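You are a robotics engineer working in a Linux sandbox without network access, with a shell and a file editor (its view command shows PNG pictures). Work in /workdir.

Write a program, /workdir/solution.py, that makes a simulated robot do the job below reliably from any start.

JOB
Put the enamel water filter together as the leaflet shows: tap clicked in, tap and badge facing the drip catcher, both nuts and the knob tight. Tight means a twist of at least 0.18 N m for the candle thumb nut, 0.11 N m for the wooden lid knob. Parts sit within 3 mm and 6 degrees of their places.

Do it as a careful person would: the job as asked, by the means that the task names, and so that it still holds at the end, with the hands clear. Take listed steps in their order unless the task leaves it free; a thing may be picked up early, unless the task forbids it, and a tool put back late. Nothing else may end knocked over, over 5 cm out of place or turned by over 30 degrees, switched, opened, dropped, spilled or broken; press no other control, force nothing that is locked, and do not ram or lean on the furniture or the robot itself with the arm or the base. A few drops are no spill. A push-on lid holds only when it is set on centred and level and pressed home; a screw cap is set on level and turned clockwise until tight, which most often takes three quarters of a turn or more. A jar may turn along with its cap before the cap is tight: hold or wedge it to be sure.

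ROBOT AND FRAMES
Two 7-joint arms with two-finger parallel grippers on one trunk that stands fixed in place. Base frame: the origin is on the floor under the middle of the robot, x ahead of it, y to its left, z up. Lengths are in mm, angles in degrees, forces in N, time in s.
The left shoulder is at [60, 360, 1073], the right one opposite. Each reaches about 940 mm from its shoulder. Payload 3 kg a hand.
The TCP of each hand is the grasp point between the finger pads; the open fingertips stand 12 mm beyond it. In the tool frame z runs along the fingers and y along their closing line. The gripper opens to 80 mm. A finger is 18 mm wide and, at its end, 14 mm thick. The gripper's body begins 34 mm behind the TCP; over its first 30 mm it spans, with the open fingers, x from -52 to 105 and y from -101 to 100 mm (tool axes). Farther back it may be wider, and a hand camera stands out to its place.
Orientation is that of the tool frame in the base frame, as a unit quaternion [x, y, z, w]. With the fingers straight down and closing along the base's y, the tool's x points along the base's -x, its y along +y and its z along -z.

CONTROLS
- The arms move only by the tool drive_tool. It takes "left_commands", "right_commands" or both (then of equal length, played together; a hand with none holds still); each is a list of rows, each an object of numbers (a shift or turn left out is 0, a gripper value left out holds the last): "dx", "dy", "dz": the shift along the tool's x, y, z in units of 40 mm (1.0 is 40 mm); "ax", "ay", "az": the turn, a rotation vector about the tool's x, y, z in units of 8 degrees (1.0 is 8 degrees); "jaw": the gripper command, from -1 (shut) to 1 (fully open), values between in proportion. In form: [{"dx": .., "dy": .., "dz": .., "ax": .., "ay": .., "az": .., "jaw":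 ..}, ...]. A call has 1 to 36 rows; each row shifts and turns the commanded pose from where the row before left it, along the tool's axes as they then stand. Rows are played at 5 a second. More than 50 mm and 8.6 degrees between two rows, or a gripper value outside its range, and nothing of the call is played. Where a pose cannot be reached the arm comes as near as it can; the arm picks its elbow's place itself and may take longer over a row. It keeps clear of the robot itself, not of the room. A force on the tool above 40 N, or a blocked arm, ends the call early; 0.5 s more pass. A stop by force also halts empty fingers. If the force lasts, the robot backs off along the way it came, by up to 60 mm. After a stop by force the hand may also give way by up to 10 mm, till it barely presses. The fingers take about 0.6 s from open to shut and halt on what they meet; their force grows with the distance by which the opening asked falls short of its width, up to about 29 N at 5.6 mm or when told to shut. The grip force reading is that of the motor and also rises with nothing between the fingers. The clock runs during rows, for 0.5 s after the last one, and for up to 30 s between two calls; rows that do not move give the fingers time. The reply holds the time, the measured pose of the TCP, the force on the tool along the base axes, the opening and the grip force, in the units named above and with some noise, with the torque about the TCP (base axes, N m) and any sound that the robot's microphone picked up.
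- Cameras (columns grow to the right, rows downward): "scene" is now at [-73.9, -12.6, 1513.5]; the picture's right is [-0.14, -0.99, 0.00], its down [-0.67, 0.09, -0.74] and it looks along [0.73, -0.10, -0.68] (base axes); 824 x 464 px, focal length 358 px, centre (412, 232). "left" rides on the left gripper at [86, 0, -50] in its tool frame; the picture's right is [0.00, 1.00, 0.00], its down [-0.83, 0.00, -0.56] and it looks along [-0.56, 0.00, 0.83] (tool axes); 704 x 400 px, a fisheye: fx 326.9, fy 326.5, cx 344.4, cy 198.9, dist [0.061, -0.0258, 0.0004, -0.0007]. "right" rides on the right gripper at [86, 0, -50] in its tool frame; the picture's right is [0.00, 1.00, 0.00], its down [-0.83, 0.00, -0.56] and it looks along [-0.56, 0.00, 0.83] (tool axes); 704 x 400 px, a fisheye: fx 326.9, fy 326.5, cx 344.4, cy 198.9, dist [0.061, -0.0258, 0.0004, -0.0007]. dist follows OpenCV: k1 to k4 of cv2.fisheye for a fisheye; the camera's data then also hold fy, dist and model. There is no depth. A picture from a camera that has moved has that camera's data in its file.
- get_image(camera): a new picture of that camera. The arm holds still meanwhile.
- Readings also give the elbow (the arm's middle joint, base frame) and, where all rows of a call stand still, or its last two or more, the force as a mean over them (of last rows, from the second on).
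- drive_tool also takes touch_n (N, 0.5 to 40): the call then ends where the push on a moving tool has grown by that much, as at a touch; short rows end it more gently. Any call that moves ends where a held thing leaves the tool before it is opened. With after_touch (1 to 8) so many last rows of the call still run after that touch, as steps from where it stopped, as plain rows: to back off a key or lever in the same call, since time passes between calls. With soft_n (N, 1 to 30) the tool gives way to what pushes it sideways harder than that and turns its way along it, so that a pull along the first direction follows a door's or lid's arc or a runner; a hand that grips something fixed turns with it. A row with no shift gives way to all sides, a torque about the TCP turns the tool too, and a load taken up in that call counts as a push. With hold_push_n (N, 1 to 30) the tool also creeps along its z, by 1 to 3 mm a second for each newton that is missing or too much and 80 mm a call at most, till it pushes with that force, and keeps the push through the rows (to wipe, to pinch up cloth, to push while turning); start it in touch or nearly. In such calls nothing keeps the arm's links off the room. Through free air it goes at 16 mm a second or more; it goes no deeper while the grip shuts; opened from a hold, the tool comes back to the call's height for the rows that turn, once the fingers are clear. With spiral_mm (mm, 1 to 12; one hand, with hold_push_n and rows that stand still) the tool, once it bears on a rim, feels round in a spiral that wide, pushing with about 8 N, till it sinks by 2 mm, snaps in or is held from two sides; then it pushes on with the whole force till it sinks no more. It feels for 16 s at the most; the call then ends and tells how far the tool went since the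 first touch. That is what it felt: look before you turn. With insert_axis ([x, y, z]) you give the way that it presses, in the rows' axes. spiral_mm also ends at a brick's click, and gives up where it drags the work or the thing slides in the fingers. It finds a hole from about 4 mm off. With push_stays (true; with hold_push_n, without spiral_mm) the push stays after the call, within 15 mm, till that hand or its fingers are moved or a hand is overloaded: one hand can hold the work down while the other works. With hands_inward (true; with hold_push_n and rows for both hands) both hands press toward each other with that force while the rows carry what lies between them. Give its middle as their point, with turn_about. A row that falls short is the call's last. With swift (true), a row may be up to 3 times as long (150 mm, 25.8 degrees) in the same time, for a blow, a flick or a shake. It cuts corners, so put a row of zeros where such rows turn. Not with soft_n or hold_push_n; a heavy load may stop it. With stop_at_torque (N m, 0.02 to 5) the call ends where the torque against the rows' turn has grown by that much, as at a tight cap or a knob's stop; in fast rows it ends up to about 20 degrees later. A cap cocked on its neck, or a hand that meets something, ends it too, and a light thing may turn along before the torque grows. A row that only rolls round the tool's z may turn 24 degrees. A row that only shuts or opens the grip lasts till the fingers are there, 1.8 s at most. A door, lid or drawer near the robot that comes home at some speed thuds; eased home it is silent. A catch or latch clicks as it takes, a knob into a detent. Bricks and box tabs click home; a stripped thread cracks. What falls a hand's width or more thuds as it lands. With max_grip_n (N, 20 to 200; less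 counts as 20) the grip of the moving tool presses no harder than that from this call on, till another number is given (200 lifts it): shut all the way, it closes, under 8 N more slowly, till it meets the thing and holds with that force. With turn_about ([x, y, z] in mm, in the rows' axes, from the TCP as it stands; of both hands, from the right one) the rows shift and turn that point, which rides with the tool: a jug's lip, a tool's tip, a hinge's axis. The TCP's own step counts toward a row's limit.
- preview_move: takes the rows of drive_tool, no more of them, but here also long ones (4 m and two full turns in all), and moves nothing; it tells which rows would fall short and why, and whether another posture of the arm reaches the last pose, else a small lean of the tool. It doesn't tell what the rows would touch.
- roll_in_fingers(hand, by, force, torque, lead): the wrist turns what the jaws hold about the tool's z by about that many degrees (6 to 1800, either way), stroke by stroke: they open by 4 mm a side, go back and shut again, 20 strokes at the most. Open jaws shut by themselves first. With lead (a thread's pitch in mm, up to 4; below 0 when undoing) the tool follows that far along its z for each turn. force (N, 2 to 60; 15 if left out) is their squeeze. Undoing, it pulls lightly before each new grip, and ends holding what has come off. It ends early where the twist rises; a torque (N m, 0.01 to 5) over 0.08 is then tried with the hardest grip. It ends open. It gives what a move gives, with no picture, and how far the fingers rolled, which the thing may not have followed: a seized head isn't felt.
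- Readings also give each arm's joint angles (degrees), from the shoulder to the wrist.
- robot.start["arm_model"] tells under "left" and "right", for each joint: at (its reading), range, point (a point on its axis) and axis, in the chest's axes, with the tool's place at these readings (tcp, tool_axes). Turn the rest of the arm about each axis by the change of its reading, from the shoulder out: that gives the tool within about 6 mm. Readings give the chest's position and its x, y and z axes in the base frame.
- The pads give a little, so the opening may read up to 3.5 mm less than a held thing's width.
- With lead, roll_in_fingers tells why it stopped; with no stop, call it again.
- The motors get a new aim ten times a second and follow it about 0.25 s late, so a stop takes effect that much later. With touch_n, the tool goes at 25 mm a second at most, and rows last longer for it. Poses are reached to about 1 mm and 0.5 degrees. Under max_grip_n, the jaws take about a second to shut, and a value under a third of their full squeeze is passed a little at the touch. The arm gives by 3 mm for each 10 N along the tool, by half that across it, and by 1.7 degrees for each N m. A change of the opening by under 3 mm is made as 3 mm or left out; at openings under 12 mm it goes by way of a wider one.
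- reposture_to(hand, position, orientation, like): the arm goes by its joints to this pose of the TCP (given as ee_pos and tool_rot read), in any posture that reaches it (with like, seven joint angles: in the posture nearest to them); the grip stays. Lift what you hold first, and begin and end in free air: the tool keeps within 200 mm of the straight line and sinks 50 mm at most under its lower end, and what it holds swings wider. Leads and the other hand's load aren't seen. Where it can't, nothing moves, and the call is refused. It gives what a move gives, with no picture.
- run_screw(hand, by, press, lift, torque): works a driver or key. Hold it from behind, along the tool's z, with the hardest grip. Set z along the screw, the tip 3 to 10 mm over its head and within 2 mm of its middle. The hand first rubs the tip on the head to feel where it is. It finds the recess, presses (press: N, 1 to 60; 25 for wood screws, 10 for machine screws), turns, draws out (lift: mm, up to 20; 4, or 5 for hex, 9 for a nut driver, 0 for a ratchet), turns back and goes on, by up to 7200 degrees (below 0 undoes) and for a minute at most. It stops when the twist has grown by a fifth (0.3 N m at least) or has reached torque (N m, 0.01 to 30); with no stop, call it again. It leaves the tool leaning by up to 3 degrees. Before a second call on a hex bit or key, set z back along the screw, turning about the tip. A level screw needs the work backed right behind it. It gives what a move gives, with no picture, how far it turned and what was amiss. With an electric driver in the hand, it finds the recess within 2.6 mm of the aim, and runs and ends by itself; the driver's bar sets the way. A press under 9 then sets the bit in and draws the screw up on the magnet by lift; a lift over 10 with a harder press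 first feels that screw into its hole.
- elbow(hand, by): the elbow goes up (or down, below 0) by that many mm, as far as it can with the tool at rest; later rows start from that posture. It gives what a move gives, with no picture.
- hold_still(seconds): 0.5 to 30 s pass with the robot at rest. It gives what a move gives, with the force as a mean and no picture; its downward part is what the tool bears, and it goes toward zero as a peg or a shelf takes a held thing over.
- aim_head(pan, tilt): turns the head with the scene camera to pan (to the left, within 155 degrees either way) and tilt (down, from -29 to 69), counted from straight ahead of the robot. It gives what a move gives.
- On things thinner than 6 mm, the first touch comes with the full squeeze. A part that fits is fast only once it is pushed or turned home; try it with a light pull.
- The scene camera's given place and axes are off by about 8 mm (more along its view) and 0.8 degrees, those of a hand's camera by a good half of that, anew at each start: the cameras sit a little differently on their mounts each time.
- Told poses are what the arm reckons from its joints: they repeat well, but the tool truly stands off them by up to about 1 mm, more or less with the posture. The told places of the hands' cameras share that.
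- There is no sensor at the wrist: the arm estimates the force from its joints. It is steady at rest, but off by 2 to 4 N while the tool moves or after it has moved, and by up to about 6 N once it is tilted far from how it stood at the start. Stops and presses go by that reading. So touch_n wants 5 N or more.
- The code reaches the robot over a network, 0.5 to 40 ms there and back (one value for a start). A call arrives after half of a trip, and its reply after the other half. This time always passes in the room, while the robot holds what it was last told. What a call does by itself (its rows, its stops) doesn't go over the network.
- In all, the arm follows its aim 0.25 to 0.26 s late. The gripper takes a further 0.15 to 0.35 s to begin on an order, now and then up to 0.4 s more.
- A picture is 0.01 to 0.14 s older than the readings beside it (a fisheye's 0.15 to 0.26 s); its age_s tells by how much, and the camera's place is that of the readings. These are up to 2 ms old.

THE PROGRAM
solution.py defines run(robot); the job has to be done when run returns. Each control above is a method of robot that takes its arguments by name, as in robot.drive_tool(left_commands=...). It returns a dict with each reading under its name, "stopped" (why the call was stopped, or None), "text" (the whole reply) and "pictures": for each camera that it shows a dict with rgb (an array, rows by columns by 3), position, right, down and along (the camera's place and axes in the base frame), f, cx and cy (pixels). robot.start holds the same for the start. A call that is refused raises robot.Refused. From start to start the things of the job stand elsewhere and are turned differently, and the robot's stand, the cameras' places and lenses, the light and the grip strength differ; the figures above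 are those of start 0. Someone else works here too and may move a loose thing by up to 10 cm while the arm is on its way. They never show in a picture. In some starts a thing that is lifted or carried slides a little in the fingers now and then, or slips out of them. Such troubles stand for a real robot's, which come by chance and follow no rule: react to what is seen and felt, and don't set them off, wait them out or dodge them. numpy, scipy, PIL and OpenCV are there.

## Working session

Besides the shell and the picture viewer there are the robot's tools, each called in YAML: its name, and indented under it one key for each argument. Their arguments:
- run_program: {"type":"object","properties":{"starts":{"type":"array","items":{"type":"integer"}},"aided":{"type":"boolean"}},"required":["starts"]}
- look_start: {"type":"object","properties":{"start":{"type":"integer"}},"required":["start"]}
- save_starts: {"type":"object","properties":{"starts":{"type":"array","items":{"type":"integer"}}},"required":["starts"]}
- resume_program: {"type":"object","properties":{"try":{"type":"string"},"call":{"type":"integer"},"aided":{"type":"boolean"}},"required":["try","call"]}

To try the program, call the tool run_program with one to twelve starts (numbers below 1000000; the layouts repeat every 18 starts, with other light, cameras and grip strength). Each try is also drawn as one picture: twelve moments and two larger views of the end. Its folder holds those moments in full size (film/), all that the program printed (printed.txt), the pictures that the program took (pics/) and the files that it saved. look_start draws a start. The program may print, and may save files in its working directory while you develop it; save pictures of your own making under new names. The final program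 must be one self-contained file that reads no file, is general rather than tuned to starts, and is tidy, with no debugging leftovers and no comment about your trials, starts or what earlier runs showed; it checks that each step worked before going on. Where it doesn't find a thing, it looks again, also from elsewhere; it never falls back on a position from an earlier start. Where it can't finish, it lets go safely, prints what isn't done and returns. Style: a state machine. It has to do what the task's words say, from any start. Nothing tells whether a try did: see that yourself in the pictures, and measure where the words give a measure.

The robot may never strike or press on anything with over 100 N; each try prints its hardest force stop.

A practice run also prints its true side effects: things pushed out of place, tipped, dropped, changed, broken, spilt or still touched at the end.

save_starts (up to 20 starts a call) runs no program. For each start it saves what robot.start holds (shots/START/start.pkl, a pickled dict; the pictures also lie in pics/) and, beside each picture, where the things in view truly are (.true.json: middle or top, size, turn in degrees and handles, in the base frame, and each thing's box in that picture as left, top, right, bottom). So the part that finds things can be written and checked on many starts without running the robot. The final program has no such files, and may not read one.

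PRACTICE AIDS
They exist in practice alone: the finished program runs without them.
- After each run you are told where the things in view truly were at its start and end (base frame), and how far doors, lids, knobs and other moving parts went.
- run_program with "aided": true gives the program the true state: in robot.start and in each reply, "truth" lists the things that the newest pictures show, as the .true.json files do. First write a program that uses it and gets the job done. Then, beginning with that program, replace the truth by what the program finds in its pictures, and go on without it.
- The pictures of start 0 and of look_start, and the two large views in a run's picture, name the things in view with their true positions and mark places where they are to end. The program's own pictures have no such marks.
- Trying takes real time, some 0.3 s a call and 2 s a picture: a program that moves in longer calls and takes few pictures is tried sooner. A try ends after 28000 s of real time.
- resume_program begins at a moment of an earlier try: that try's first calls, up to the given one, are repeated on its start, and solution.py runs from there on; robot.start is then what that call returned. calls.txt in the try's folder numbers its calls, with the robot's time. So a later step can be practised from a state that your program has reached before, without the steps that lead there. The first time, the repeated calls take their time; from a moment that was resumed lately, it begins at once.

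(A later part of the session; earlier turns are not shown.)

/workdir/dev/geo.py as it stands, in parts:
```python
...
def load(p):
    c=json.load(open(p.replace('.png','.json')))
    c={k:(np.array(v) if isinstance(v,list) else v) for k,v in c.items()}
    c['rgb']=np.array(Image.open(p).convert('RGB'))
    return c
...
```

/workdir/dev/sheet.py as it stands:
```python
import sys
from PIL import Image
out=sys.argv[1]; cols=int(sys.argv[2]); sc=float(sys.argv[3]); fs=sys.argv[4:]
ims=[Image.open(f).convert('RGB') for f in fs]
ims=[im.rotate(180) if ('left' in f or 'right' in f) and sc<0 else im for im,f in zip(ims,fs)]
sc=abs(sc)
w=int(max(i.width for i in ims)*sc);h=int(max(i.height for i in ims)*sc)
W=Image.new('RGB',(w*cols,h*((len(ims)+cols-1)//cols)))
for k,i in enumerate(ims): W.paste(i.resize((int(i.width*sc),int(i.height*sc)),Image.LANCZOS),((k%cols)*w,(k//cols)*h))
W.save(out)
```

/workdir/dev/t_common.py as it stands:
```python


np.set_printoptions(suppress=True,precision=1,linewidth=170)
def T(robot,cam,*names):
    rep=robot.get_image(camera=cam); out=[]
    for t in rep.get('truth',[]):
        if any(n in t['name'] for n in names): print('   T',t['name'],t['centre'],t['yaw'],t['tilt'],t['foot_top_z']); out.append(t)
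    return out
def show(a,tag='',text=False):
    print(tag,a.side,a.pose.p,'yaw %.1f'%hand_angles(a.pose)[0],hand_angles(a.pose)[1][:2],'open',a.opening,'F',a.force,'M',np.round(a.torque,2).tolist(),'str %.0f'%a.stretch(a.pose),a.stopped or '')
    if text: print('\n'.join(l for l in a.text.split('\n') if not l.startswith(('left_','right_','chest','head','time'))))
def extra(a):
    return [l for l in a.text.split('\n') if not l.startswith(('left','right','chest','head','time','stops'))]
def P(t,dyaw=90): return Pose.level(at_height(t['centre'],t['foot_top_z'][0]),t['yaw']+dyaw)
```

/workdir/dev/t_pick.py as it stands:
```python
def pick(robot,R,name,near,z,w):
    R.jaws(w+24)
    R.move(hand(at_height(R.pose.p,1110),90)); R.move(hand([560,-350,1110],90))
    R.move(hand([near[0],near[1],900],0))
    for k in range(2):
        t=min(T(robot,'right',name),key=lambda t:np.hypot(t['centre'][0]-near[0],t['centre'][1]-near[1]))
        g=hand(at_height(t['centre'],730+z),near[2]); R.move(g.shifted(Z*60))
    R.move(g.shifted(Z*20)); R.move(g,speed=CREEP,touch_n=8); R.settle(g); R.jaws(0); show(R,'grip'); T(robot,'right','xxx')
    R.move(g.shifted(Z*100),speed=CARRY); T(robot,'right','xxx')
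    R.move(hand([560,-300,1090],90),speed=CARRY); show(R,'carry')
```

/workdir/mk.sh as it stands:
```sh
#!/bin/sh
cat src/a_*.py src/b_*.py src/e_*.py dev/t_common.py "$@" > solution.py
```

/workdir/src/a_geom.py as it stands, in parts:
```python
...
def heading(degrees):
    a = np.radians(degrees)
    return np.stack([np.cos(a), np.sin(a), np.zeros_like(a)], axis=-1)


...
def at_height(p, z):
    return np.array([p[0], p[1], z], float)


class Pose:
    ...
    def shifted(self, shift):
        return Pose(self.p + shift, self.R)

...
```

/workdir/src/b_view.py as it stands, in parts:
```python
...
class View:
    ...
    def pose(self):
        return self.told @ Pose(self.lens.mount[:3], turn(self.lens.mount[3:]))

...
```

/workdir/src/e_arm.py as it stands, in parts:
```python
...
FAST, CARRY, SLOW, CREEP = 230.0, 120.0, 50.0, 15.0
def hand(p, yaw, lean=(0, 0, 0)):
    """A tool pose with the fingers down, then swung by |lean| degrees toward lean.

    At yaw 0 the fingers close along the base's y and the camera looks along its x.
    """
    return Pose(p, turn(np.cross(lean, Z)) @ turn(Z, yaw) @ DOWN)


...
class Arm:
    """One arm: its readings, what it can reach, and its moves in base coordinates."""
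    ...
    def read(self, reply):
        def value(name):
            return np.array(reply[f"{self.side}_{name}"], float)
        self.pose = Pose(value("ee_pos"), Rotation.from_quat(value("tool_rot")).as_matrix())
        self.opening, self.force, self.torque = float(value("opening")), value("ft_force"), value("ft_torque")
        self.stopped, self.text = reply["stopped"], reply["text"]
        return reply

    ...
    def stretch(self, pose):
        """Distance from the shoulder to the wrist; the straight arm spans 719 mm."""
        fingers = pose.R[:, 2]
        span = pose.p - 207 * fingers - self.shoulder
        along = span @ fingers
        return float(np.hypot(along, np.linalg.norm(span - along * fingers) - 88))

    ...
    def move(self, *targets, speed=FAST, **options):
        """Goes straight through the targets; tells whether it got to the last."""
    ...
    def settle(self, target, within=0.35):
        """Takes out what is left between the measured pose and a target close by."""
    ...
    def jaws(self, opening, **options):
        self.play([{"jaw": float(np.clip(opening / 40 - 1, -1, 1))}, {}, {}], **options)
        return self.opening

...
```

View /workdir/pics/o.png

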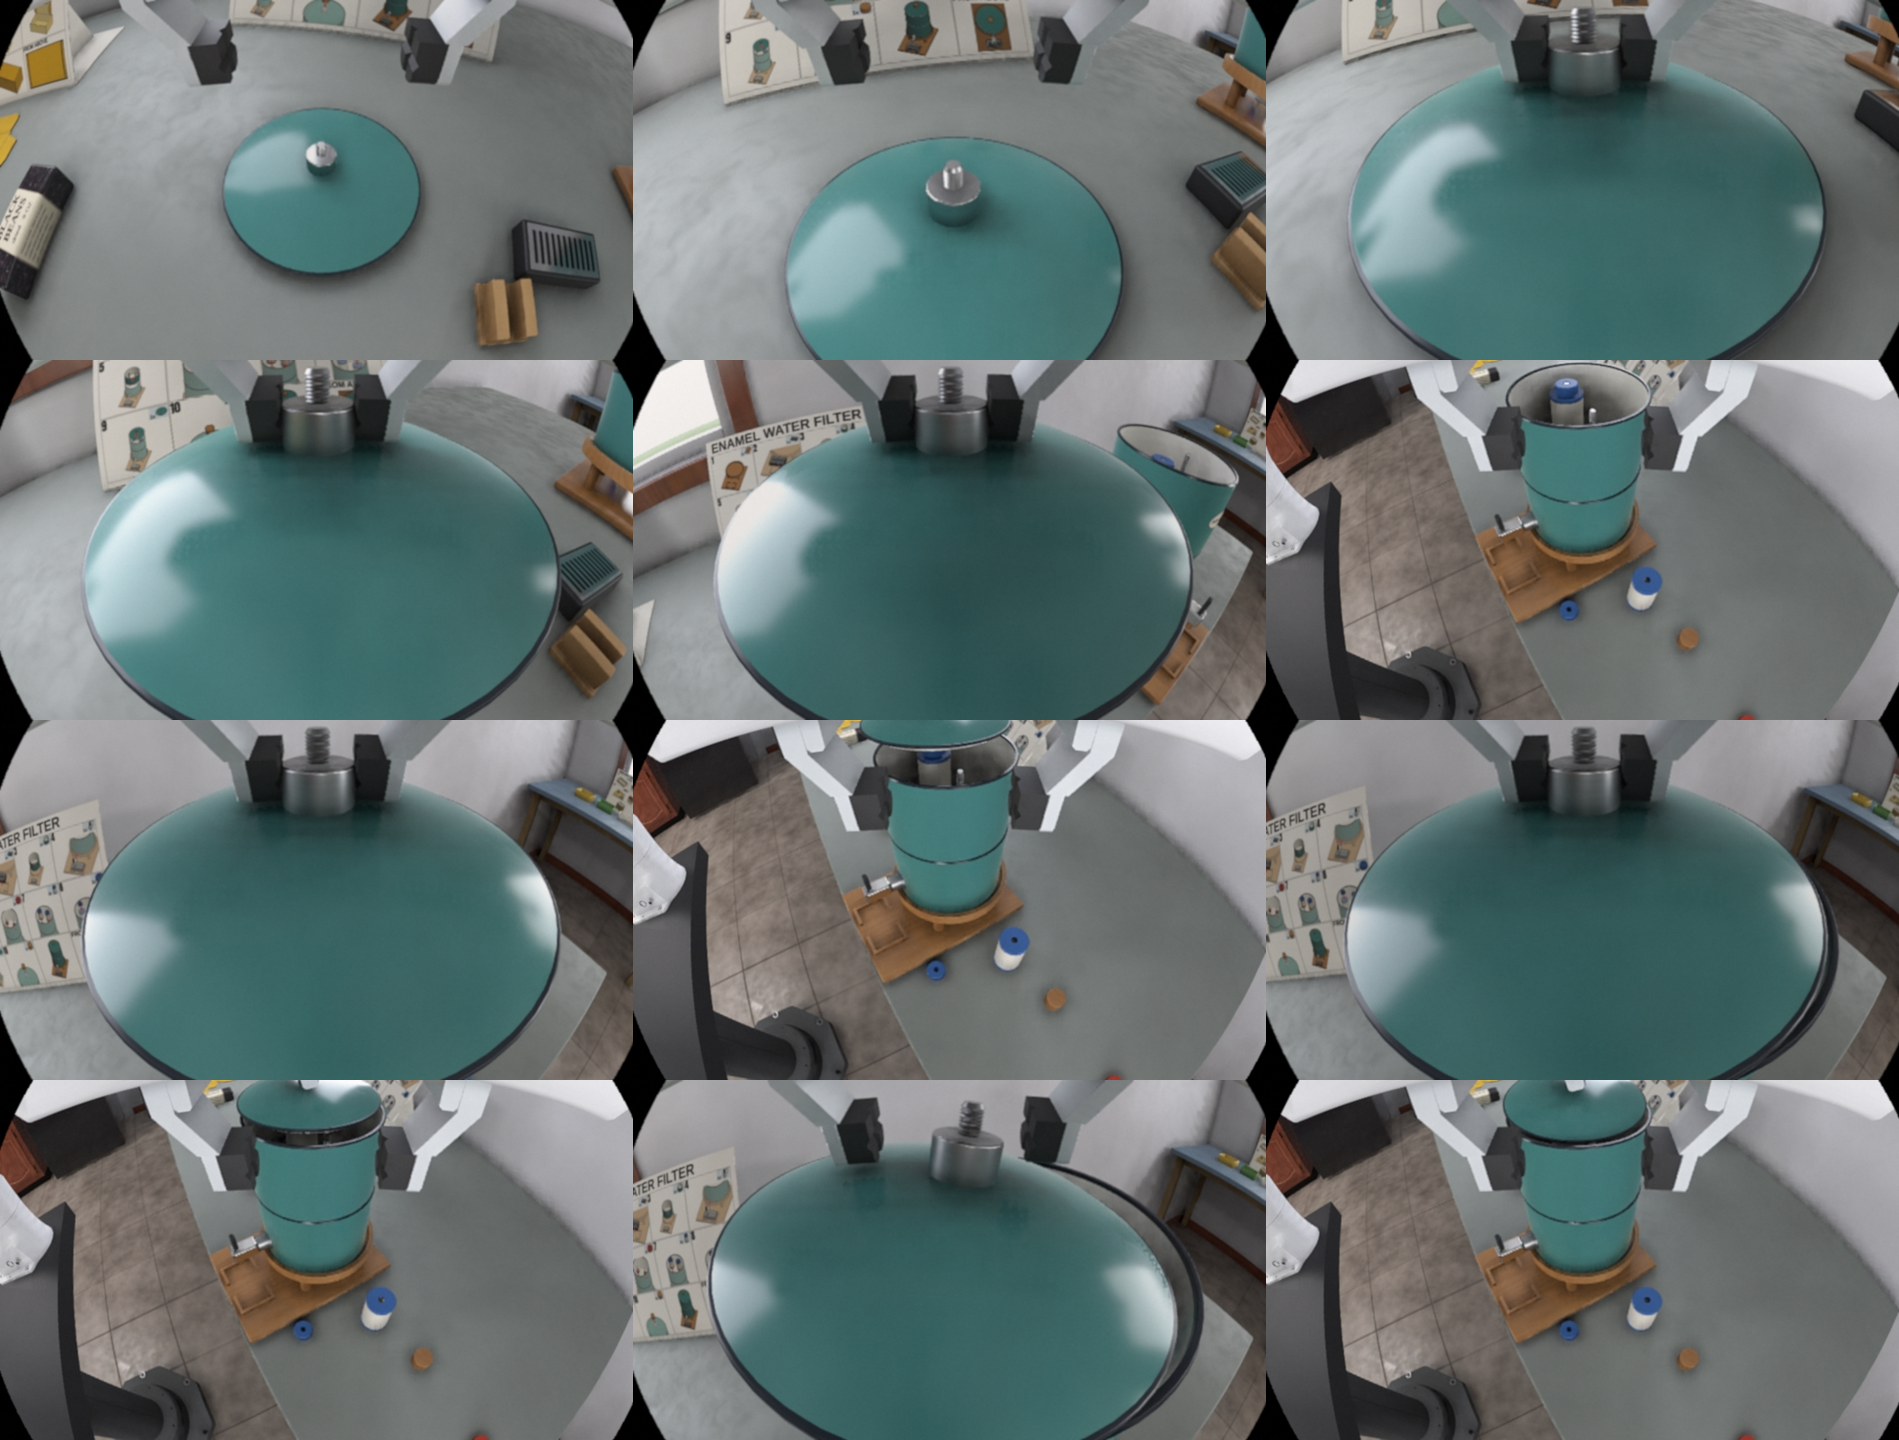

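```bash
cd /workdir; tail -36 runs/024_start3/calls.txt | cut -c1-100 | tr '\n' ';'; cat > dev/t11.py <<'EOF'
def run(robot):
    L,R=Arm(robot,'left'),Arm(robot,'right')
    yaw=-30; lean=heading(-30)*15
    R.move(hand([540,-400,1130],40))
    g=hand([714,-44,1026+40],yaw,lean)
    L.move(g.shifted(Z*25),speed=CARRY); show(L,'over',True); L.settle(L.aim); show(L,'over'); T(robot,'left','lid','chamber'); T(robot,'right','lid','chamber')
    L.move(g.shifted(-Z*15),speed=6,touch_n=7); show(L,'down',True); T(robot,'left','lid','chamber'); T(robot,'right','lid','chamber')
    L.jaws(50); show(L,'open',True); L.move(L.pose.shifted(Z*60),speed=CARRY); T(robot,'left','lid','chamber'); T(robot,'right','lid','chamber')
    L.move(hand([560,300,1130],0))
    pick(robot,R,'knob',(755,-311,0),13.5,32)
    R.move(hand([560,-300,1130],90)); 
    t=T(robot,'right','lid')[0]
    g=hand(at_height(t['centre'],t['foot_top_z'][1]+13.5),90); print(R.stretch(g))
    R.move(g.shifted(Z*15),speed=CARRY); R.settle(R.aim); show(R,'over');  T(robot,'right','lid','knob')
    R.move(g.shifted(-Z*15),speed=5,touch_n=7); show(R,'down',True); T(robot,'right','lid','knob')
EOF
./mk.sh dev/t_pick.py dev/t11.py
```

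```text
278 528.1 s roll_in_fingers;279 528.1 s get_image;280 529.3 s drive_tool;281 532.7 s drive_tool;282 534.2 s drive_tool;283 535.4 s drive_tool;284 537.7 s drive_tool;285 537.7 s get_image;286 539.5 s drive_tool;287 539.5 s get_image;288 540.4 s drive_tool;289 542.5 s drive_tool;290 543.5 s drive_tool;291 544.4 s drive_tool;292 545.3 s drive_tool;293 546.2 s drive_tool;294 548.0 s drive_tool;295 548.0 s get_image;296 549.7 s drive_tool;297 549.7 s get_image;298 553.1 s drive_tool;299 553.1 s get_image;300 555.4 s drive_tool;301 555.4 s get_image;302 559.0 s drive_tool;303 559.0 s get_image;304 559.0 s get_image;305 566.8 s drive_tool;306 568.1 s drive_tool;307 568.1 s get_image;308 568.2 s get_image;309 569.7 s drive_tool;310 570.4 s drive_tool;311 570.5 s get_image;312 570.5 s get_image;313 572.8 s drive_tool;
```

resume_program:
  try: "024_start3"
  call: 301
  aided: true

```text
start 3: the program ran to its end; ended at 612 s after 42 calls; force stops 2, the hardest at 44 N; side effects: wf knob is still touched; picture: runs/025_start3/film.png
truly, at the start (base frame, mm): oak filter stand middle [749.0, -21.0, 767.0], turned -86.0 degrees; drip catcher middle [644.0, 161.0, 741.0], turned -108.0 degrees; enamel tank middle [867.0, 218.0, 790.0], turned -79.0 degrees; enamel top chamber middle [886.0, -240.0, 790.0], turned -1.0 degrees; candle seal middle [680.0, -347.0, 735.0], turned 58.0 degrees; filter candle middle [733.0, -210.0, 766.0], turned -129.0 degrees; candle seal middle [753.0, -481.0, 735.0], turned 164.0 degrees; filter candle middle [592.0, -249.0, 766.0], turned 36.0 degrees; enamel lid middle [799.0, 433.0, 755.0], turned 178.0 degrees; push-in tap middle [682.0, 292.0, 772.0], turned -95.0 degrees; candle thumb nut middle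 [619.0, -171.0, 737.0], turned -117.0 degrees; candle thumb nut middle [626.0, -448.0, 737.0], turned 77.0 degrees; wooden lid knob middle [755.0, -311.0, 741.0], turned 12.0 degrees; tap rest middle [674.0, 293.0, 742.0], turned -95.0 degrees
truly, at the end (base frame, mm): oak filter stand middle [674.0, -46.0, 767.0], turned -88.0 degrees; drip catcher middle [712.0, 225.0, 741.0], turned -104.0 degrees; enamel tank middle [715.0, -44.0, 856.0], turned -90.0 degrees; enamel top chamber middle [714.0, -44.0, 966.0], turned -95.0 degrees; filter candle middle [732.0, -207.0, 766.0], turned -128.0 degrees; candle seal middle [753.0, -481.0, 735.0], turned 164.0 degrees; enamel lid middle [718.0, -25.0, 1050.0], turned -178.0 degrees; push-in tap middle [597.0, -44.0, 837.0], turned -90.0 degrees; candle thumb nut middle [619.0, -171.0, 737.0], turned -117.0 degrees; wooden lid knob middle [718.0, -27.0, 1080.0], turned 101.0 degrees; tap rest middle [674.0, 293.0, 742.0], turned -95.0 degrees
0.0, 0.0]
stops so far: 1, the hardest at 40 N
   T enamel top chamber [714.0, -44.0, 966.0] -95.0 0 [906.0, 1026.0]
   T enamel lid [719.0, -25.0, 1052.0] -180.0 1 [1026.0, 1078.0]
   T wooden lid knob [755.0, -311.0, 741.0] 12.0 0 [730.0, 752.0]
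   T enamel top chamber [714.0, -44.0, 966.0] -95.0 0 [906.0, 1026.0]
   T enamel lid [719.0, -25.0, 1052.0] -180.0 1 [1026.0, 1078.0]
   T wooden lid knob [755.0, -311.0, 741.0] 12.0 0 [730.0, 752.0]
open left [ 719.2  -25.8 1066.4] yaw -28.3 [13.8 -7.6] open 49.4 F [-1.6  0.8  0.7] M [-0.06, -0.22, -0.1] str 645 
left joints allow a turn about the tool's z of: [0.0, 0.0]
stops so far: 1, the hardest at 40 N
   T enamel top chamber [714.0, -44.0, 966.0] -95.0 0 [906.0, 1026.0]
   T enamel lid [718.0, -29.0, 1049.0] 180.0 7 [1011.0, 1088.0]
   T wooden lid knob [755.0, -311.0, 741.0] 12.0 0 [730.0, 752.0]
   T enamel top chamber [714.0, -44.0, 966.0] -95.0 0 [906.0, 1026.0]
   T enamel lid [718.0, -29.0, 1049.0] 180.0 7 [1011.0, 1088.0]
   T wooden lid knob [755.0, -311.0, 741.0] 12.0 0 [730.0, 752.0]
   T wooden lid knob [755.0, -311.0, 741.0] 12.0 0 [730.0, 752.0]
   T wooden lid knob [755.0, -311.0, 741.0] 12.0 0 [730.0, 752.0]
grip right [ 761.4 -312.5  763. ] yaw -0.3 [0.7 1.9] open 30.2 F [ 0.6 -1.5 -1.3] M [0.12, 0.07, 0.12] str 621 
carry right [ 559.2 -300.8 1089.3] yaw 90.2 [-0.   0.5] open 30.2 F [-0.8 -0.7 -0.8] M [0.08, -0.07, -0.04] str 471 
   T enamel lid [718.0, -22.0, 1051.0] -178.0 8 [1010.0, 1091.0]
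   T wooden lid knob [560.0, -307.0, 1108.0] 101.0 2 [1097.0, 1120.0]
694.0035119232249
over right [ 718.2  -21.9 1119.6] yaw 90.0 [ 0.2 -0.1] open 30.2 F [-0.7  0.6 -0.5] M [-0.16, -0.07, 0.16] str 699 
   T enamel lid [718.0, -22.0, 1051.0] -178.0 8 [1010.0, 1091.0]
   T wooden lid knob [719.0, -28.0, 1098.0] 101.0 2 [1086.0, 1110.0]
down right [ 717.6  -22.3 1100.8] yaw 90.0 [ 0.2 -0.1] open 30.2 F [-0.2 -2.2 -0.5] M [0.15, -0.1, 0.12] str 692 stopped in row 23 (right hand): the force on the tool changed by as much as was asked; the commanded pose now lies on the row's line, as far along as the tool got
right joints allow a turn about the tool's z of: [190.0, -160.0]
stops so far: 3, the hardest at 44 N
stopped in row 23 (right hand): the force on the tool changed by as much as was asked; the commanded pose now lies on the row's line, as far along as the tool got
   T enamel lid [718.0, -25.0, 1050.0] -178.0 6 [1014.0, 1086.0]
   T wooden lid knob [718.0, -27.0, 1080.0] 101.0 6 [1067.0, 1093.0]
```

```bash
cd /workdir; head -24 runs/025_start3/printed.txt | cut -c1-400
```

```text
over left [ 713.5  -21.2 1092.5] yaw -29.7 [12.6 -7.6] open 23.5 F [-1.2  1.2 -2.6] M [-0.01, -0.13, -0.05] str 650 
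left hand out of reach, approached as far as the arm can: row 15 (row 15: joint 1 at its end (1 is at the shoulder); short by 23.0 mm and 0.0 degrees)
left joints allow a turn about the tool's z of: [230.0, -90.0]
stops so far: 1, the hardest at 40 N
over left [ 713.5  -21.2 1092.5] yaw -29.7 [12.6 -7.6] open 23.5 F [-1.2  1.2 -2.6] M [-0.01, -0.13, -0.05] str 650 
   T enamel top chamber [714.0, -44.0, 966.0] -95.0 0 [906.0, 1026.0]
   T enamel lid [713.0, -21.0, 1077.0] 179.0 1 [1050.0, 1105.0]
   T wooden lid knob [755.0, -311.0, 741.0] 12.0 0 [730.0, 752.0]
   T enamel top chamber [714.0, -44.0, 966.0] -95.0 0 [906.0, 1026.0]
   T enamel lid [713.0, -21.0, 1077.0] 179.0 1 [1050.0, 1105.0]
   T wooden lid knob [755.0, -311.0, 741.0] 12.0 0 [730.0, 752.0]
down left [ 719.3  -25.6 1067.3] yaw -28.3 [13.8 -7.7] open 23.5 F [-1.   0.2  1.7] M [0.2, -0.18, -0.13] str 645 
left joints allow a turn about the tool's z of: [0.0, 0.0]
stops so far: 1, the hardest at 40 N
   T enamel top chamber [714.0, -44.0, 966.0] -95.0 0 [906.0, 1026.0]
   T enamel lid [719.0, -25.0, 1052.0] -180.0 1 [1026.0, 1078.0]
   T wooden lid knob [755.0, -311.0, 741.0] 12.0 0 [730.0, 752.0]
   T enamel top chamber [714.0, -44.0, 966.0] -95.0 0 [906.0, 1026.0]
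   T enamel lid [719.0, -25.0, 1052.0] -180.0 1 [1026.0, 1078.0]
   T wooden lid knob [755.0, -311.0, 741.0] 12.0 0 [730.0, 752.0]
open left [ 719.2  -25.8 1066.4] yaw -28.3 [13.8 -7.6] open 49.4 F [-1.6  0.8  0.7] M [-0.06, -0.22, -0.1] str 645 
left joints allow a turn about the tool's z of: [0.0, 0.0]
stops so far: 1, the hardest at 40 N
   T enamel top chamber [714.0, -44.0, 966.0] -95.0 0 [906.0, 1026.0]
```

View /workdir/runs/025_start3/film.png

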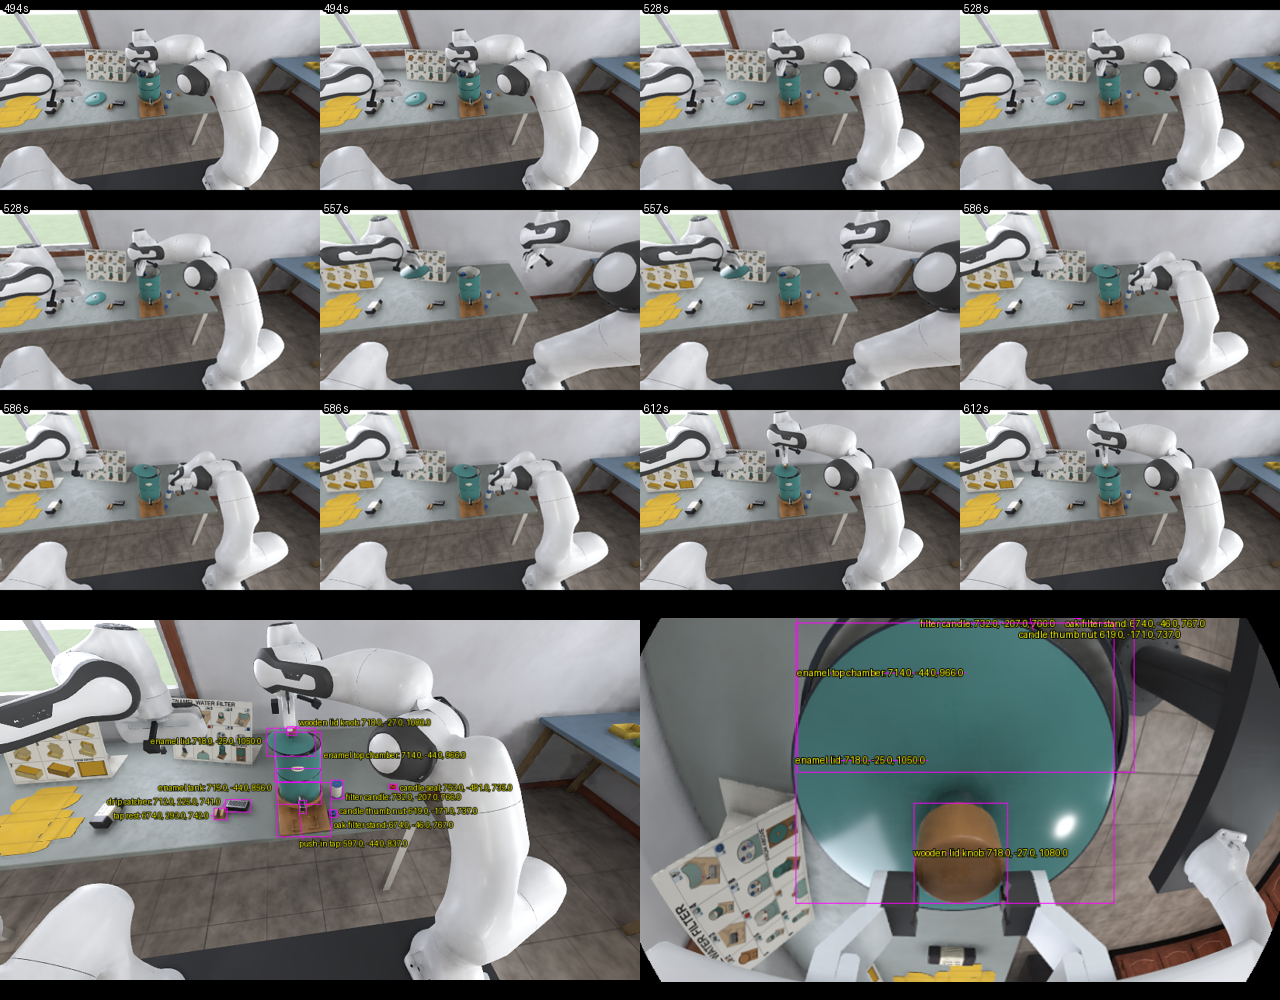

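```bash
cd /workdir; python3 -c "
import pickle,json
d=pickle.load(open('shots/3/start.pkl','rb'))
print(d.keys())
for s in ('left','right'):
    m=d['arm_model'][s]
    print(s, m.keys() if isinstance(m,dict) else '')
    for k,v in m.items():
        if isinstance(v,list) and isinstance(v[0],dict):
            for j in v: print('  ',j)
        else: print('  ',k,v)
print(d['text'])
"
for s in 0 1 2 3 4 5 6 7 8 9; do python3 -c "
import pickle
d=pickle.load(open('shots/$s/start.pkl','rb'));print(d['left_joint angles'],d['right_joint angles'],d['left_elbow'])"; done
```

```text
dict_keys(['stopped', 'text', 'time', 'left_ee_pos', 'left_tool_rot', 'left_ft_force', 'left_ft_torque', 'left_opening', 'left_gripper_force', 'left_joint angles', 'left_elbow', 'right_ee_pos', 'right_tool_rot', 'right_ft_force', 'right_ft_torque', 'right_opening', 'right_gripper_force', 'right_joint angles', 'right_elbow', 'chest position', 'chest axes', 'head pan, tilt', 'pictures', 'arm_model'])
left dict_keys(['at', 'range', 'point', 'axis', 'slides', 'tcp', 'tool_axes'])
   at [18.26, -5.98, 4.88, 123.17, 0.58, 62.81, 22.82]
   range [[-164.0, 164.0], [-99.0, 99.0], [-164.0, 164.0], [6.0, 174.0], [-164.0, 164.0], [-33.0, 179.0], [-209.0, 119.0]]
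   point [[60.0, 360.0, 0.0], [60.0, 360.0, 0.0], [28.7, 370.3, 314.3], [104.2, 338.0, 322.8], [453.3, 190.0, 220.7], [453.3, 190.0, 220.7], [534.4, 155.8, 113.6]]
   axis [[0.0, 0.0, -1.0], [0.3134, 0.9496, 0.0], [0.099, -0.0327, -0.9946], [0.3926, 0.9197, 0.0089], [-0.8195, 0.3455, 0.4572], [0.3884, 0.9215, -0.0001], [0.0003, 0.0, 1.0]]
   slides [False, False, False, False, False, False, False]
   tcp [534.3, 155.8, 13.6]
   tool_axes [[-1.0, 0.0005, 0.0003], [0.0005, 1.0, 0.0], [-0.0003, 0.0, -1.0]]
right dict_keys(['at', 'range', 'point', 'axis', 'slides', 'tcp', 'tool_axes'])
   at [-5.89, -6.21, 0.84, 135.91, -0.08, 50.35, -5.15]
   range [[-164.0, 164.0], [-99.0, 99.0], [-164.0, 164.0], [6.0, 174.0], [-164.0, 164.0], [-33.0, 179.0], [-209.0, 119.0]]
   point [[60.0, -360.0, 0.0], [60.0, -360.0, 0.0], [26.0, -356.5, 314.1], [107.7, -363.7, 323.1], [454.5, -394.7, 141.2], [454.5, -394.7, 141.2], [542.0, -402.6, 34.1]]
   axis [[0.0, 0.0, 1.0], [0.1026, 0.9947, 0.0], [-0.1076, 0.0111, 0.9941], [0.0881, 0.9961, -0.0016], [0.7663, -0.0688, -0.6388], [0.0872, 0.9962, -0.0027], [-0.0012, -0.0026, -1.0]]
   slides [False, False, False, False, False, False, False]
   tcp [541.9, -402.9, -65.9]
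   tool_axes [[-1.0, -0.0026, 0.0012], [-0.0026, 1.0, -0.0026], [-0.0012, -0.0026, -1.0]]
time: 0.0
left_ee_pos: [534.3, 156.1, 1086.7]
left_tool_rot: [0.0, 1.0, 0.0, 0.0]
left_ft_force: [0.0, 0.0, 0.0]
left_ft_torque: [0.0, 0.0, 0.0]
left_opening: 79.9
left_gripper_force: 0.0
left_joint angles: [18.3, -6.0, 4.9, 123.2, 0.6, 62.8, 22.8]
left_elbow: [103.9, 338.1, 1396.0]
right_ee_pos: [541.8, -402.9, 1007.2]
right_tool_rot: [-0.001, 1.0, -0.001, -0.001]
right_ft_force: [0.0, 0.0, 0.0]
right_ft_torque: [0.0, 0.0, 0.0]
right_opening: 79.9
right_gripper_force: 0.2
right_joint angles: [-5.9, -6.2, 0.8, 135.9, -0.1, 50.3, -5.1]
right_elbow: [107.9, -364.1, 1396.0]
chest position: [-0.1, 0.0, 1073.0]
chest axes: [[1.0, 0.0, 0.0], [0.0, 1.0, 0.0], [0.0, 0.0, 1.0]]
head pan, tilt: [-7.9, 45.0]
[27.6, 14.2, 6.4, 109.3, -1.9, 56.7, 34.8] [1.7, -34.4, 0.6, 152.1, 0.4, 62.4, 2.0] [195.0, 279.1, 1359.0]
[8.5, -10.9, 6.1, 129.4, 1.3, 61.4, 13.8] [7.7, -0.3, 4.5, 123.9, 0.0, 56.4, 12.3] [79.0, 347.9, 1399.1]
[5.9, 3.6, 4.9, 123.7, -0.4, 52.7, 11.0] [5.7, -17.8, 6.5, 145.0, 2.5, 52.7, 10.3] [160.9, 342.2, 1383.0]
[18.3, -6.0, 4.9, 123.2, 0.6, 62.8, 22.8] [-5.9, -6.2, 0.8, 135.9, -0.1, 50.3, -5.1] [103.9, 338.1, 1396.0]
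[28.7, 13.2, 6.7, 101.7, -1.7, 65.3, 36.0] [-9.5, -6.9, 0.9, 133.7, 0.1, 53.2, -8.7] [188.9, 279.0, 1361.8]
[9.2, -6.0, 6.6, 136.2, 0.9, 49.8, 15.1] [14.3, -5.3, 5.2, 132.1, 0.7, 53.2, 19.2] [106.1, 343.0, 1396.0]
[13.9, 0.2, 4.7, 116.9, 0.0, 63.0, 18.6] [7.9, -7.7, 5.6, 136.2, 1.0, 51.4, 12.9] [139.0, 334.0, 1389.1]
[11.4, 10.1, 5.7, 118.3, -1.3, 51.7, 17.7] [-2.3, -5.7, 0.8, 129.8, 0.1, 55.9, -1.6] [191.9, 325.0, 1370.0]
[21.9, -5.2, 5.1, 123.1, 0.5, 61.9, 26.8] [7.8, -15.5, 8.2, 134.1, 2.5, 61.3, 14.5] [106.9, 333.2, 1394.9]
[12.2, 12.7, 3.4, 112.2, -0.9, 55.2, 16.0] [5.1, -12.2, 4.5, 134.4, 1.1, 57.8, 8.9] [204.9, 324.0, 1363.0]
```

```bash
cd /workdir; ls runs/025_start3; cat > dev/t11.py <<'EOF'
def J(robot,tag=''):
    r=robot.hold_still(seconds=0.5); print(tag,r['left_joint angles'],r['left_elbow'],r['right_joint angles'],r['right_elbow'])
def run(robot):
    L,R=Arm(robot,'left'),Arm(robot,'right')
    yaw=-30; lean=heading(-30)*15
    J(robot)
    R.move(hand([540,-400,1130],40)); J(robot)
    q=Rotation.from_matrix(L.pose.R).as_quat().tolist()
    rep=robot.reposture_to(hand='left',position=L.pose.p.tolist(),orientation=q,like=[5,20,0,100,0,60,0]); L.read(rep); L.aim=L.pose; show(L,'rep',True); J(robot)
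    T(robot,'left','lid')
    g=hand([714,-44,1026+40],yaw,lean)
    L.move(g.shifted(Z*25),speed=CARRY); show(L,'over',True); J(robot); L.settle(L.aim); show(L,'over'); T(robot,'left','lid','chamber'); T(robot,'right','lid','chamber')
    L.move(g.shifted(-Z*15),speed=6,touch_n=7); show(L,'down',True); T(robot,'left','lid','chamber'); T(robot,'right','lid','chamber')
    L.jaws(50); show(L,'open',True); L.move(L.pose.shifted(Z*60),speed=CARRY); T(robot,'left','lid','chamber'); T(robot,'right','lid','chamber')
    L.move(hand([560,300,1130],0)); J(robot)
    pick(robot,R,'knob',(755,-311,70),13.5,32)
    R.move(hand([560,-300,1130],90)); 
    t=T(robot,'right','lid')[0]
    g=hand(at_height(t['centre'],t['foot_top_z'][1]+13.5),90); print(R.stretch(g))
    R.move(g.shifted(Z*15),speed=CARRY); R.settle(R.aim); show(R,'over');  T(robot,'right','lid','knob'); J(robot)
    R.move(g.shifted(-Z*15),speed=5,touch_n=7); show(R,'down',True); T(robot,'right','lid','knob')
EOF
./mk.sh dev/t_pick.py dev/t11.py
```

```text
calls.txt
film
film.png
pics
printed.txt
solution.py
```

resume_program:
  try: "024_start3"
  call: 301
  aided: true

```text
start 3: the program ran to its end; ended at 625 s after 53 calls; force stops 0; side effects: wf lid is still touched; picture: runs/026_start3/film.png
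truly, at the start (base frame, mm): oak filter stand middle [749.0, -21.0, 767.0], turned -86.0 degrees; drip catcher middle [644.0, 161.0, 741.0], turned -108.0 degrees; enamel tank middle [867.0, 218.0, 790.0], turned -79.0 degrees; enamel top chamber middle [886.0, -240.0, 790.0], turned -1.0 degrees; candle seal middle [680.0, -347.0, 735.0], turned 58.0 degrees; filter candle middle [733.0, -210.0, 766.0], turned -129.0 degrees; candle seal middle [753.0, -481.0, 735.0], turned 164.0 degrees; filter candle middle [592.0, -249.0, 766.0], turned 36.0 degrees; enamel lid middle [799.0, 433.0, 755.0], turned 178.0 degrees; push-in tap middle [682.0, 292.0, 772.0], turned -95.0 degrees; candle thumb nut middle [619.0, -171.0, 737.0], turned -117.0 degrees; candle thumb nut middle [626.0, -448.0, 737.0], turned 77.0 degrees; wooden lid knob middle [755.0, -311.0, 741.0], turned 12.0 degrees; tap rest middle [674.0, 293.0, 742.0], turned -95.0 degrees
truly, at the end (base frame, mm): oak filter stand middle [674.0, -46.0, 767.0], turned -88.0 degrees; drip catcher middle [712.0, 225.0, 741.0], turned -104.0 degrees; enamel tank middle [715.0, -44.0, 856.0], turned -90.0 degrees; enamel top chamber middle [714.0, -44.0, 966.0], turned -95.0 degrees; filter candle middle [733.0, -210.0, 766.0], turned -129.0 degrees; candle seal middle [753.0, -481.0, 735.0], turned 164.0 degrees; enamel lid middle [714.0, -44.0, 1044.0], turned 173.0 degrees; push-in tap middle [597.0, -44.0, 837.0], turned -90.0 degrees; candle thumb nut middle [619.0, -171.0, 737.0], turned -117.0 degrees; wooden lid knob middle [749.0, -311.0, 741.0], turned 7.0 degrees; tap rest middle [674.0, 293.0, 742.0], turned -95.0 degrees
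namel top chamber [714.0, -44.0, 966.0] -95.0 0 [906.0, 1026.0]
   T enamel lid [714.0, -44.0, 1045.0] 173.0 0 [1019.0, 1070.0]
   T wooden lid knob [755.0, -311.0, 741.0] 12.0 0 [730.0, 752.0]
open left [ 714.   -44.3 1062.9] yaw -30.0 [12.9 -7.5] open 50.4 F [ 0.1  2.2 -0.1] M [0.05, -0.07, -0.12] str 653 
left joints allow a turn about the tool's z of: [230.0, -120.0]
stops so far: 1, the hardest at 40 N
   T enamel top chamber [714.0, -44.0, 966.0] -95.0 0 [906.0, 1026.0]
   T enamel lid [714.0, -44.0, 1044.0] 173.0 0 [1019.0, 1070.0]
   T wooden lid knob [755.0, -311.0, 741.0] 12.0 0 [730.0, 752.0]
   T enamel top chamber [714.0, -44.0, 966.0] -95.0 0 [906.0, 1026.0]
   T enamel lid [714.0, -44.0, 1044.0] 173.0 0 [1019.0, 1070.0]
   T wooden lid knob [755.0, -311.0, 741.0] 12.0 0 [730.0, 752.0]
 [-6.6, -10.3, 12.8, 121.0, 2.0, 68.8, 5.6] [84.9, 343.9, 1397.9] [-0.4, -13.6, -4.0, 124.9, -0.9, 68.6, -44.0] [66.0, -366.0, 1398.9]
   T wooden lid knob [755.0, -311.0, 741.0] 12.0 0 [730.0, 752.0]
   T wooden lid knob [755.0, -311.0, 741.0] 12.0 0 [730.0, 752.0]
grip right [ 755.1 -311.2  743.5] yaw 69.7 [-0.1  0.1] open 31.0 F [-0.7  0.6  0.3] M [-0.09, -0.2, 0.14] str 621 
carry right [ 559.7 -299.  1090.1] yaw 90.0 [ 0.1 -0.1] open 0.0 F [-0.2 -1.6  0. ] M [0.2, -0.05, 0.01] str 472 
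   T enamel lid [714.0, -44.0, 1044.0] 173.0 0 [1019.0, 1070.0]
   T wooden lid knob [749.0, -311.0, 741.0] 7.0 0 [730.0, 752.0]
674.378338119898
over right [ 714.4  -43.6 1098.4] yaw 90.0 [-0.4 -0.1] open 0.0 F [ 0.7 -0.6 -0.9] M [0.02, 0.06, 0.13] str 681 
   T enamel lid [714.0, -44.0, 1044.0] 173.0 0 [1019.0, 1070.0]
   T wooden lid knob [749.0, -311.0, 741.0] 7.0 0 [730.0, 752.0]
 [-6.6, -10.3, 12.8, 121.0, 2.0, 68.8, 5.6] [84.9, 343.9, 1397.9] [14.5, 35.8, 17.5, 64.2, -10.1, 81.7, -59.6] [294.9, -274.1, 1282.9]
down right [ 714.3  -43.8 1082.5] yaw 90.0 [-0.3 -0.2] open 0.0 F [ 0.4 -0.2  0.3] M [-0.04, 0.04, 0.12] str 676 stopped in row 21 (right hand): the force on the tool changed by as much as was asked; the commanded pose now lies on the row's line, as far along as the tool got
right joints allow a turn about the tool's z of: [190.0, -160.0]
stops so far: 1, the hardest at 40 N
stopped in row 21 (right hand): the force on the tool changed by as much as was asked; the commanded pose now lies on the row's line, as far along as the tool got
   T enamel lid [714.0, -44.0, 1044.0] 173.0 0 [1019.0, 1070.0]
   T wooden lid knob [749.0, -311.0, 741.0] 7.0 0 [730.0, 752.0]
```

```bash
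cd /workdir; grep -v "^   T" runs/026_start3/printed.txt | cut -c1-400; grep "T enamel lid" runs/026_start3/printed.txt
```

```text
 [107.9, -40.7, -88.3, 108.9, -42.7, 61.5, 1.6] [200.9, 529.1, 1314.0] [7.3, -1.9, 3.3, 112.0, -0.2, 69.8, -49.4] [131.0, -346.1, 1392.0]
 [107.8, -40.6, -88.3, 109.0, -42.6, 61.5, 1.6] [200.9, 529.0, 1315.0] [-0.4, -13.6, -4.0, 124.9, -0.9, 68.6, -44.0] [66.0, -366.0, 1399.1]
rep left [ 680.   300.3 1109.8] yaw -30.2 [13.  -7.3] open 23.5 F [ 0.2  1.9 -2.5] M [-0.03, 0.0, -0.06] str 535 
stops so far: 1, the hardest at 40 N
 [-10.7, 4.6, 15.2, 111.2, 6.6, 50.9, -29.4] [167.0, 357.8, 1382.1] [-0.4, -13.6, -4.0, 124.9, -0.9, 68.6, -44.0] [66.0, -366.0, 1399.1]
over left [ 713.6  -44.  1091.9] yaw -30.1 [13.4 -7.8] open 23.3 F [ 0.1  2.8 -3.1] M [-0.03, -0.01, -0.24] str 658 
left joints allow a turn about the tool's z of: [230.0, -120.0]
stops so far: 1, the hardest at 40 N
 [14.4, 33.9, 24.2, 74.5, -16.4, 59.2, 9.6] [283.1, 268.0, 1292.9] [-0.4, -13.6, -4.0, 124.9, -0.9, 68.6, -44.0] [64.9, -366.1, 1399.1]
over left [ 714.1  -44.5 1090.9] yaw -30.0 [12.9 -7.2] open 23.3 F [-1.1  1.7 -2.5] M [0.0, -0.2, -0.16] str 661 
down left [ 714.   -44.2 1062.8] yaw -30.0 [12.9 -7.5] open 23.3 F [ 0.1  2.2 -2.3] M [0.03, -0.08, -0.1] str 652 stopped in row 29 (left hand): the force on the tool changed by as much as was asked; the commanded pose now lies on the row's line, as far along as the tool got
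left joints allow a turn about the tool's z of: [230.0, -120.0]
stops so far: 1, the hardest at 40 N
stopped in row 29 (left hand): the force on the tool changed by as much as was asked; the commanded pose now lies on the row's line, as far along as the tool got
open left [ 714.   -44.3 1062.9] yaw -30.0 [12.9 -7.5] open 50.4 F [ 0.1  2.2 -0.1] M [0.05, -0.07, -0.12] str 653 
left joints allow a turn about the tool's z of: [230.0, -120.0]
stops so far: 1, the hardest at 40 N
 [-6.6, -10.3, 12.8, 121.0, 2.0, 68.8, 5.6] [84.9, 343.9, 1397.9] [-0.4, -13.6, -4.0, 124.9, -0.9, 68.6, -44.0] [66.0, -366.0, 1398.9]
grip right [ 755.1 -311.2  743.5] yaw 69.7 [-0.1  0.1] open 31.0 F [-0.7  0.6  0.3] M [-0.09, -0.2, 0.14] str 621 
carry right [ 559.7 -299.  1090.1] yaw 90.0 [ 0.1 -0.1] open 0.0 F [-0.2 -1.6  0. ] M [0.2, -0.05, 0.01] str 472 
674.378338119898
over right [ 714.4  -43.6 1098.4] yaw 90.0 [-0.4 -0.1] open 0.0 F [ 0.7 -0.6 -0.9] M [0.02, 0.06, 0.13] str 681 
 [-6.6, -10.3, 12.8, 121.0, 2.0, 68.8, 5.6] [84.9, 343.9, 1397.9] [14.5, 35.8, 17.5, 64.2, -10.1, 81.7, -59.6] [294.9, -274.1, 1282.9]
down right [ 714.3  -43.8 1082.5] yaw 90.0 [-0.3 -0.2] open 0.0 F [ 0.4 -0.2  0.3] M [-0.04, 0.04, 0.12] str 676 stopped in row 21 (right hand): the force on the tool changed by as much as was asked; the commanded pose now lies on the row's line, as far along as the tool got
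right joints allow a turn about the tool's z of: [190.0, -160.0]
stops so far: 1, the hardest at 40 N
stopped in row 21 (right hand): the force on the tool changed by as much as was asked; the commanded pose now lies on the row's line, as far along as the tool got
   T enamel lid [679.0, 301.0, 1093.0] 176.0 0 [1067.0, 1119.0]
   T enamel lid [713.0, -44.0, 1073.0] 173.0 0 [1046.0, 1099.0]
   T enamel lid [713.0, -44.0, 1073.0] 173.0 0 [1046.0, 1099.0]
   T enamel lid [714.0, -44.0, 1045.0] 173.0 0 [1019.0, 1070.0]
   T enamel lid [714.0, -44.0, 1045.0] 173.0 0 [1019.0, 1070.0]
   T enamel lid [714.0, -44.0, 1044.0] 173.0 0 [1019.0, 1070.0]
   T enamel lid [714.0, -44.0, 1044.0] 173.0 0 [1019.0, 1070.0]
   T enamel lid [714.0, -44.0, 1044.0] 173.0 0 [1019.0, 1070.0]
   T enamel lid [714.0, -44.0, 1044.0] 173.0 0 [1019.0, 1070.0]
   T enamel lid [714.0, -44.0, 1044.0] 173.0 0 [1019.0, 1070.0]
```

```bash
cd /workdir; tail -56 runs/026_start3/calls.txt | cut -c1-100 | tr '\n' ';'; cd runs/026_start3/pics; python3 ../../../dev/sheet.py /workdir/pics/o.png 3 -0.9 $(ls *.png | tail -9)
```

```text
299 553.1 s get_image;300 555.4 s drive_tool;301 555.4 s get_image;302 556.5 s hold_still;303 558.0 s drive_tool;304 559.0 s hold_still;305 563.3 s reposture_to;306 564.3 s hold_still;307 564.3 s get_image;308 568.1 s drive_tool;309 569.1 s hold_still;310 570.0 s drive_tool;311 571.0 s drive_tool;312 571.9 s drive_tool;313 572.8 s drive_tool;314 572.8 s get_image;315 572.9 s get_image;316 579.3 s drive_tool;317 579.3 s get_image;318 579.3 s get_image;319 580.9 s drive_tool;320 582.2 s drive_tool;321 582.2 s get_image;322 582.3 s get_image;323 585.0 s drive_tool;324 586.0 s hold_still;325 587.5 s drive_tool;326 589.6 s drive_tool;327 590.9 s drive_tool;328 594.2 s drive_tool;329 594.2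 s get_image;330 596.7 s drive_tool;331 596.8 s get_image;332 597.7 s drive_tool;333 598.6 s drive_tool;334 600.7 s drive_tool;335 601.7 s drive_tool;336 602.6 s drive_tool;337 603.5 s drive_tool;338 604.4 s drive_tool;339 606.0 s drive_tool;340 606.0 s get_image;341 607.5 s drive_tool;342 607.5 s get_image;343 611.1 s drive_tool;344 612.0 s drive_tool;345 612.0 s get_image;346 615.5 s drive_tool;347 616.5 s drive_tool;348 617.4 s drive_tool;349 618.3 s drive_tool;350 619.2 s drive_tool;351 619.2 s get_image;352 620.3 s hold_still;353 625.0 s drive_tool;354 625.1 s get_image;
```

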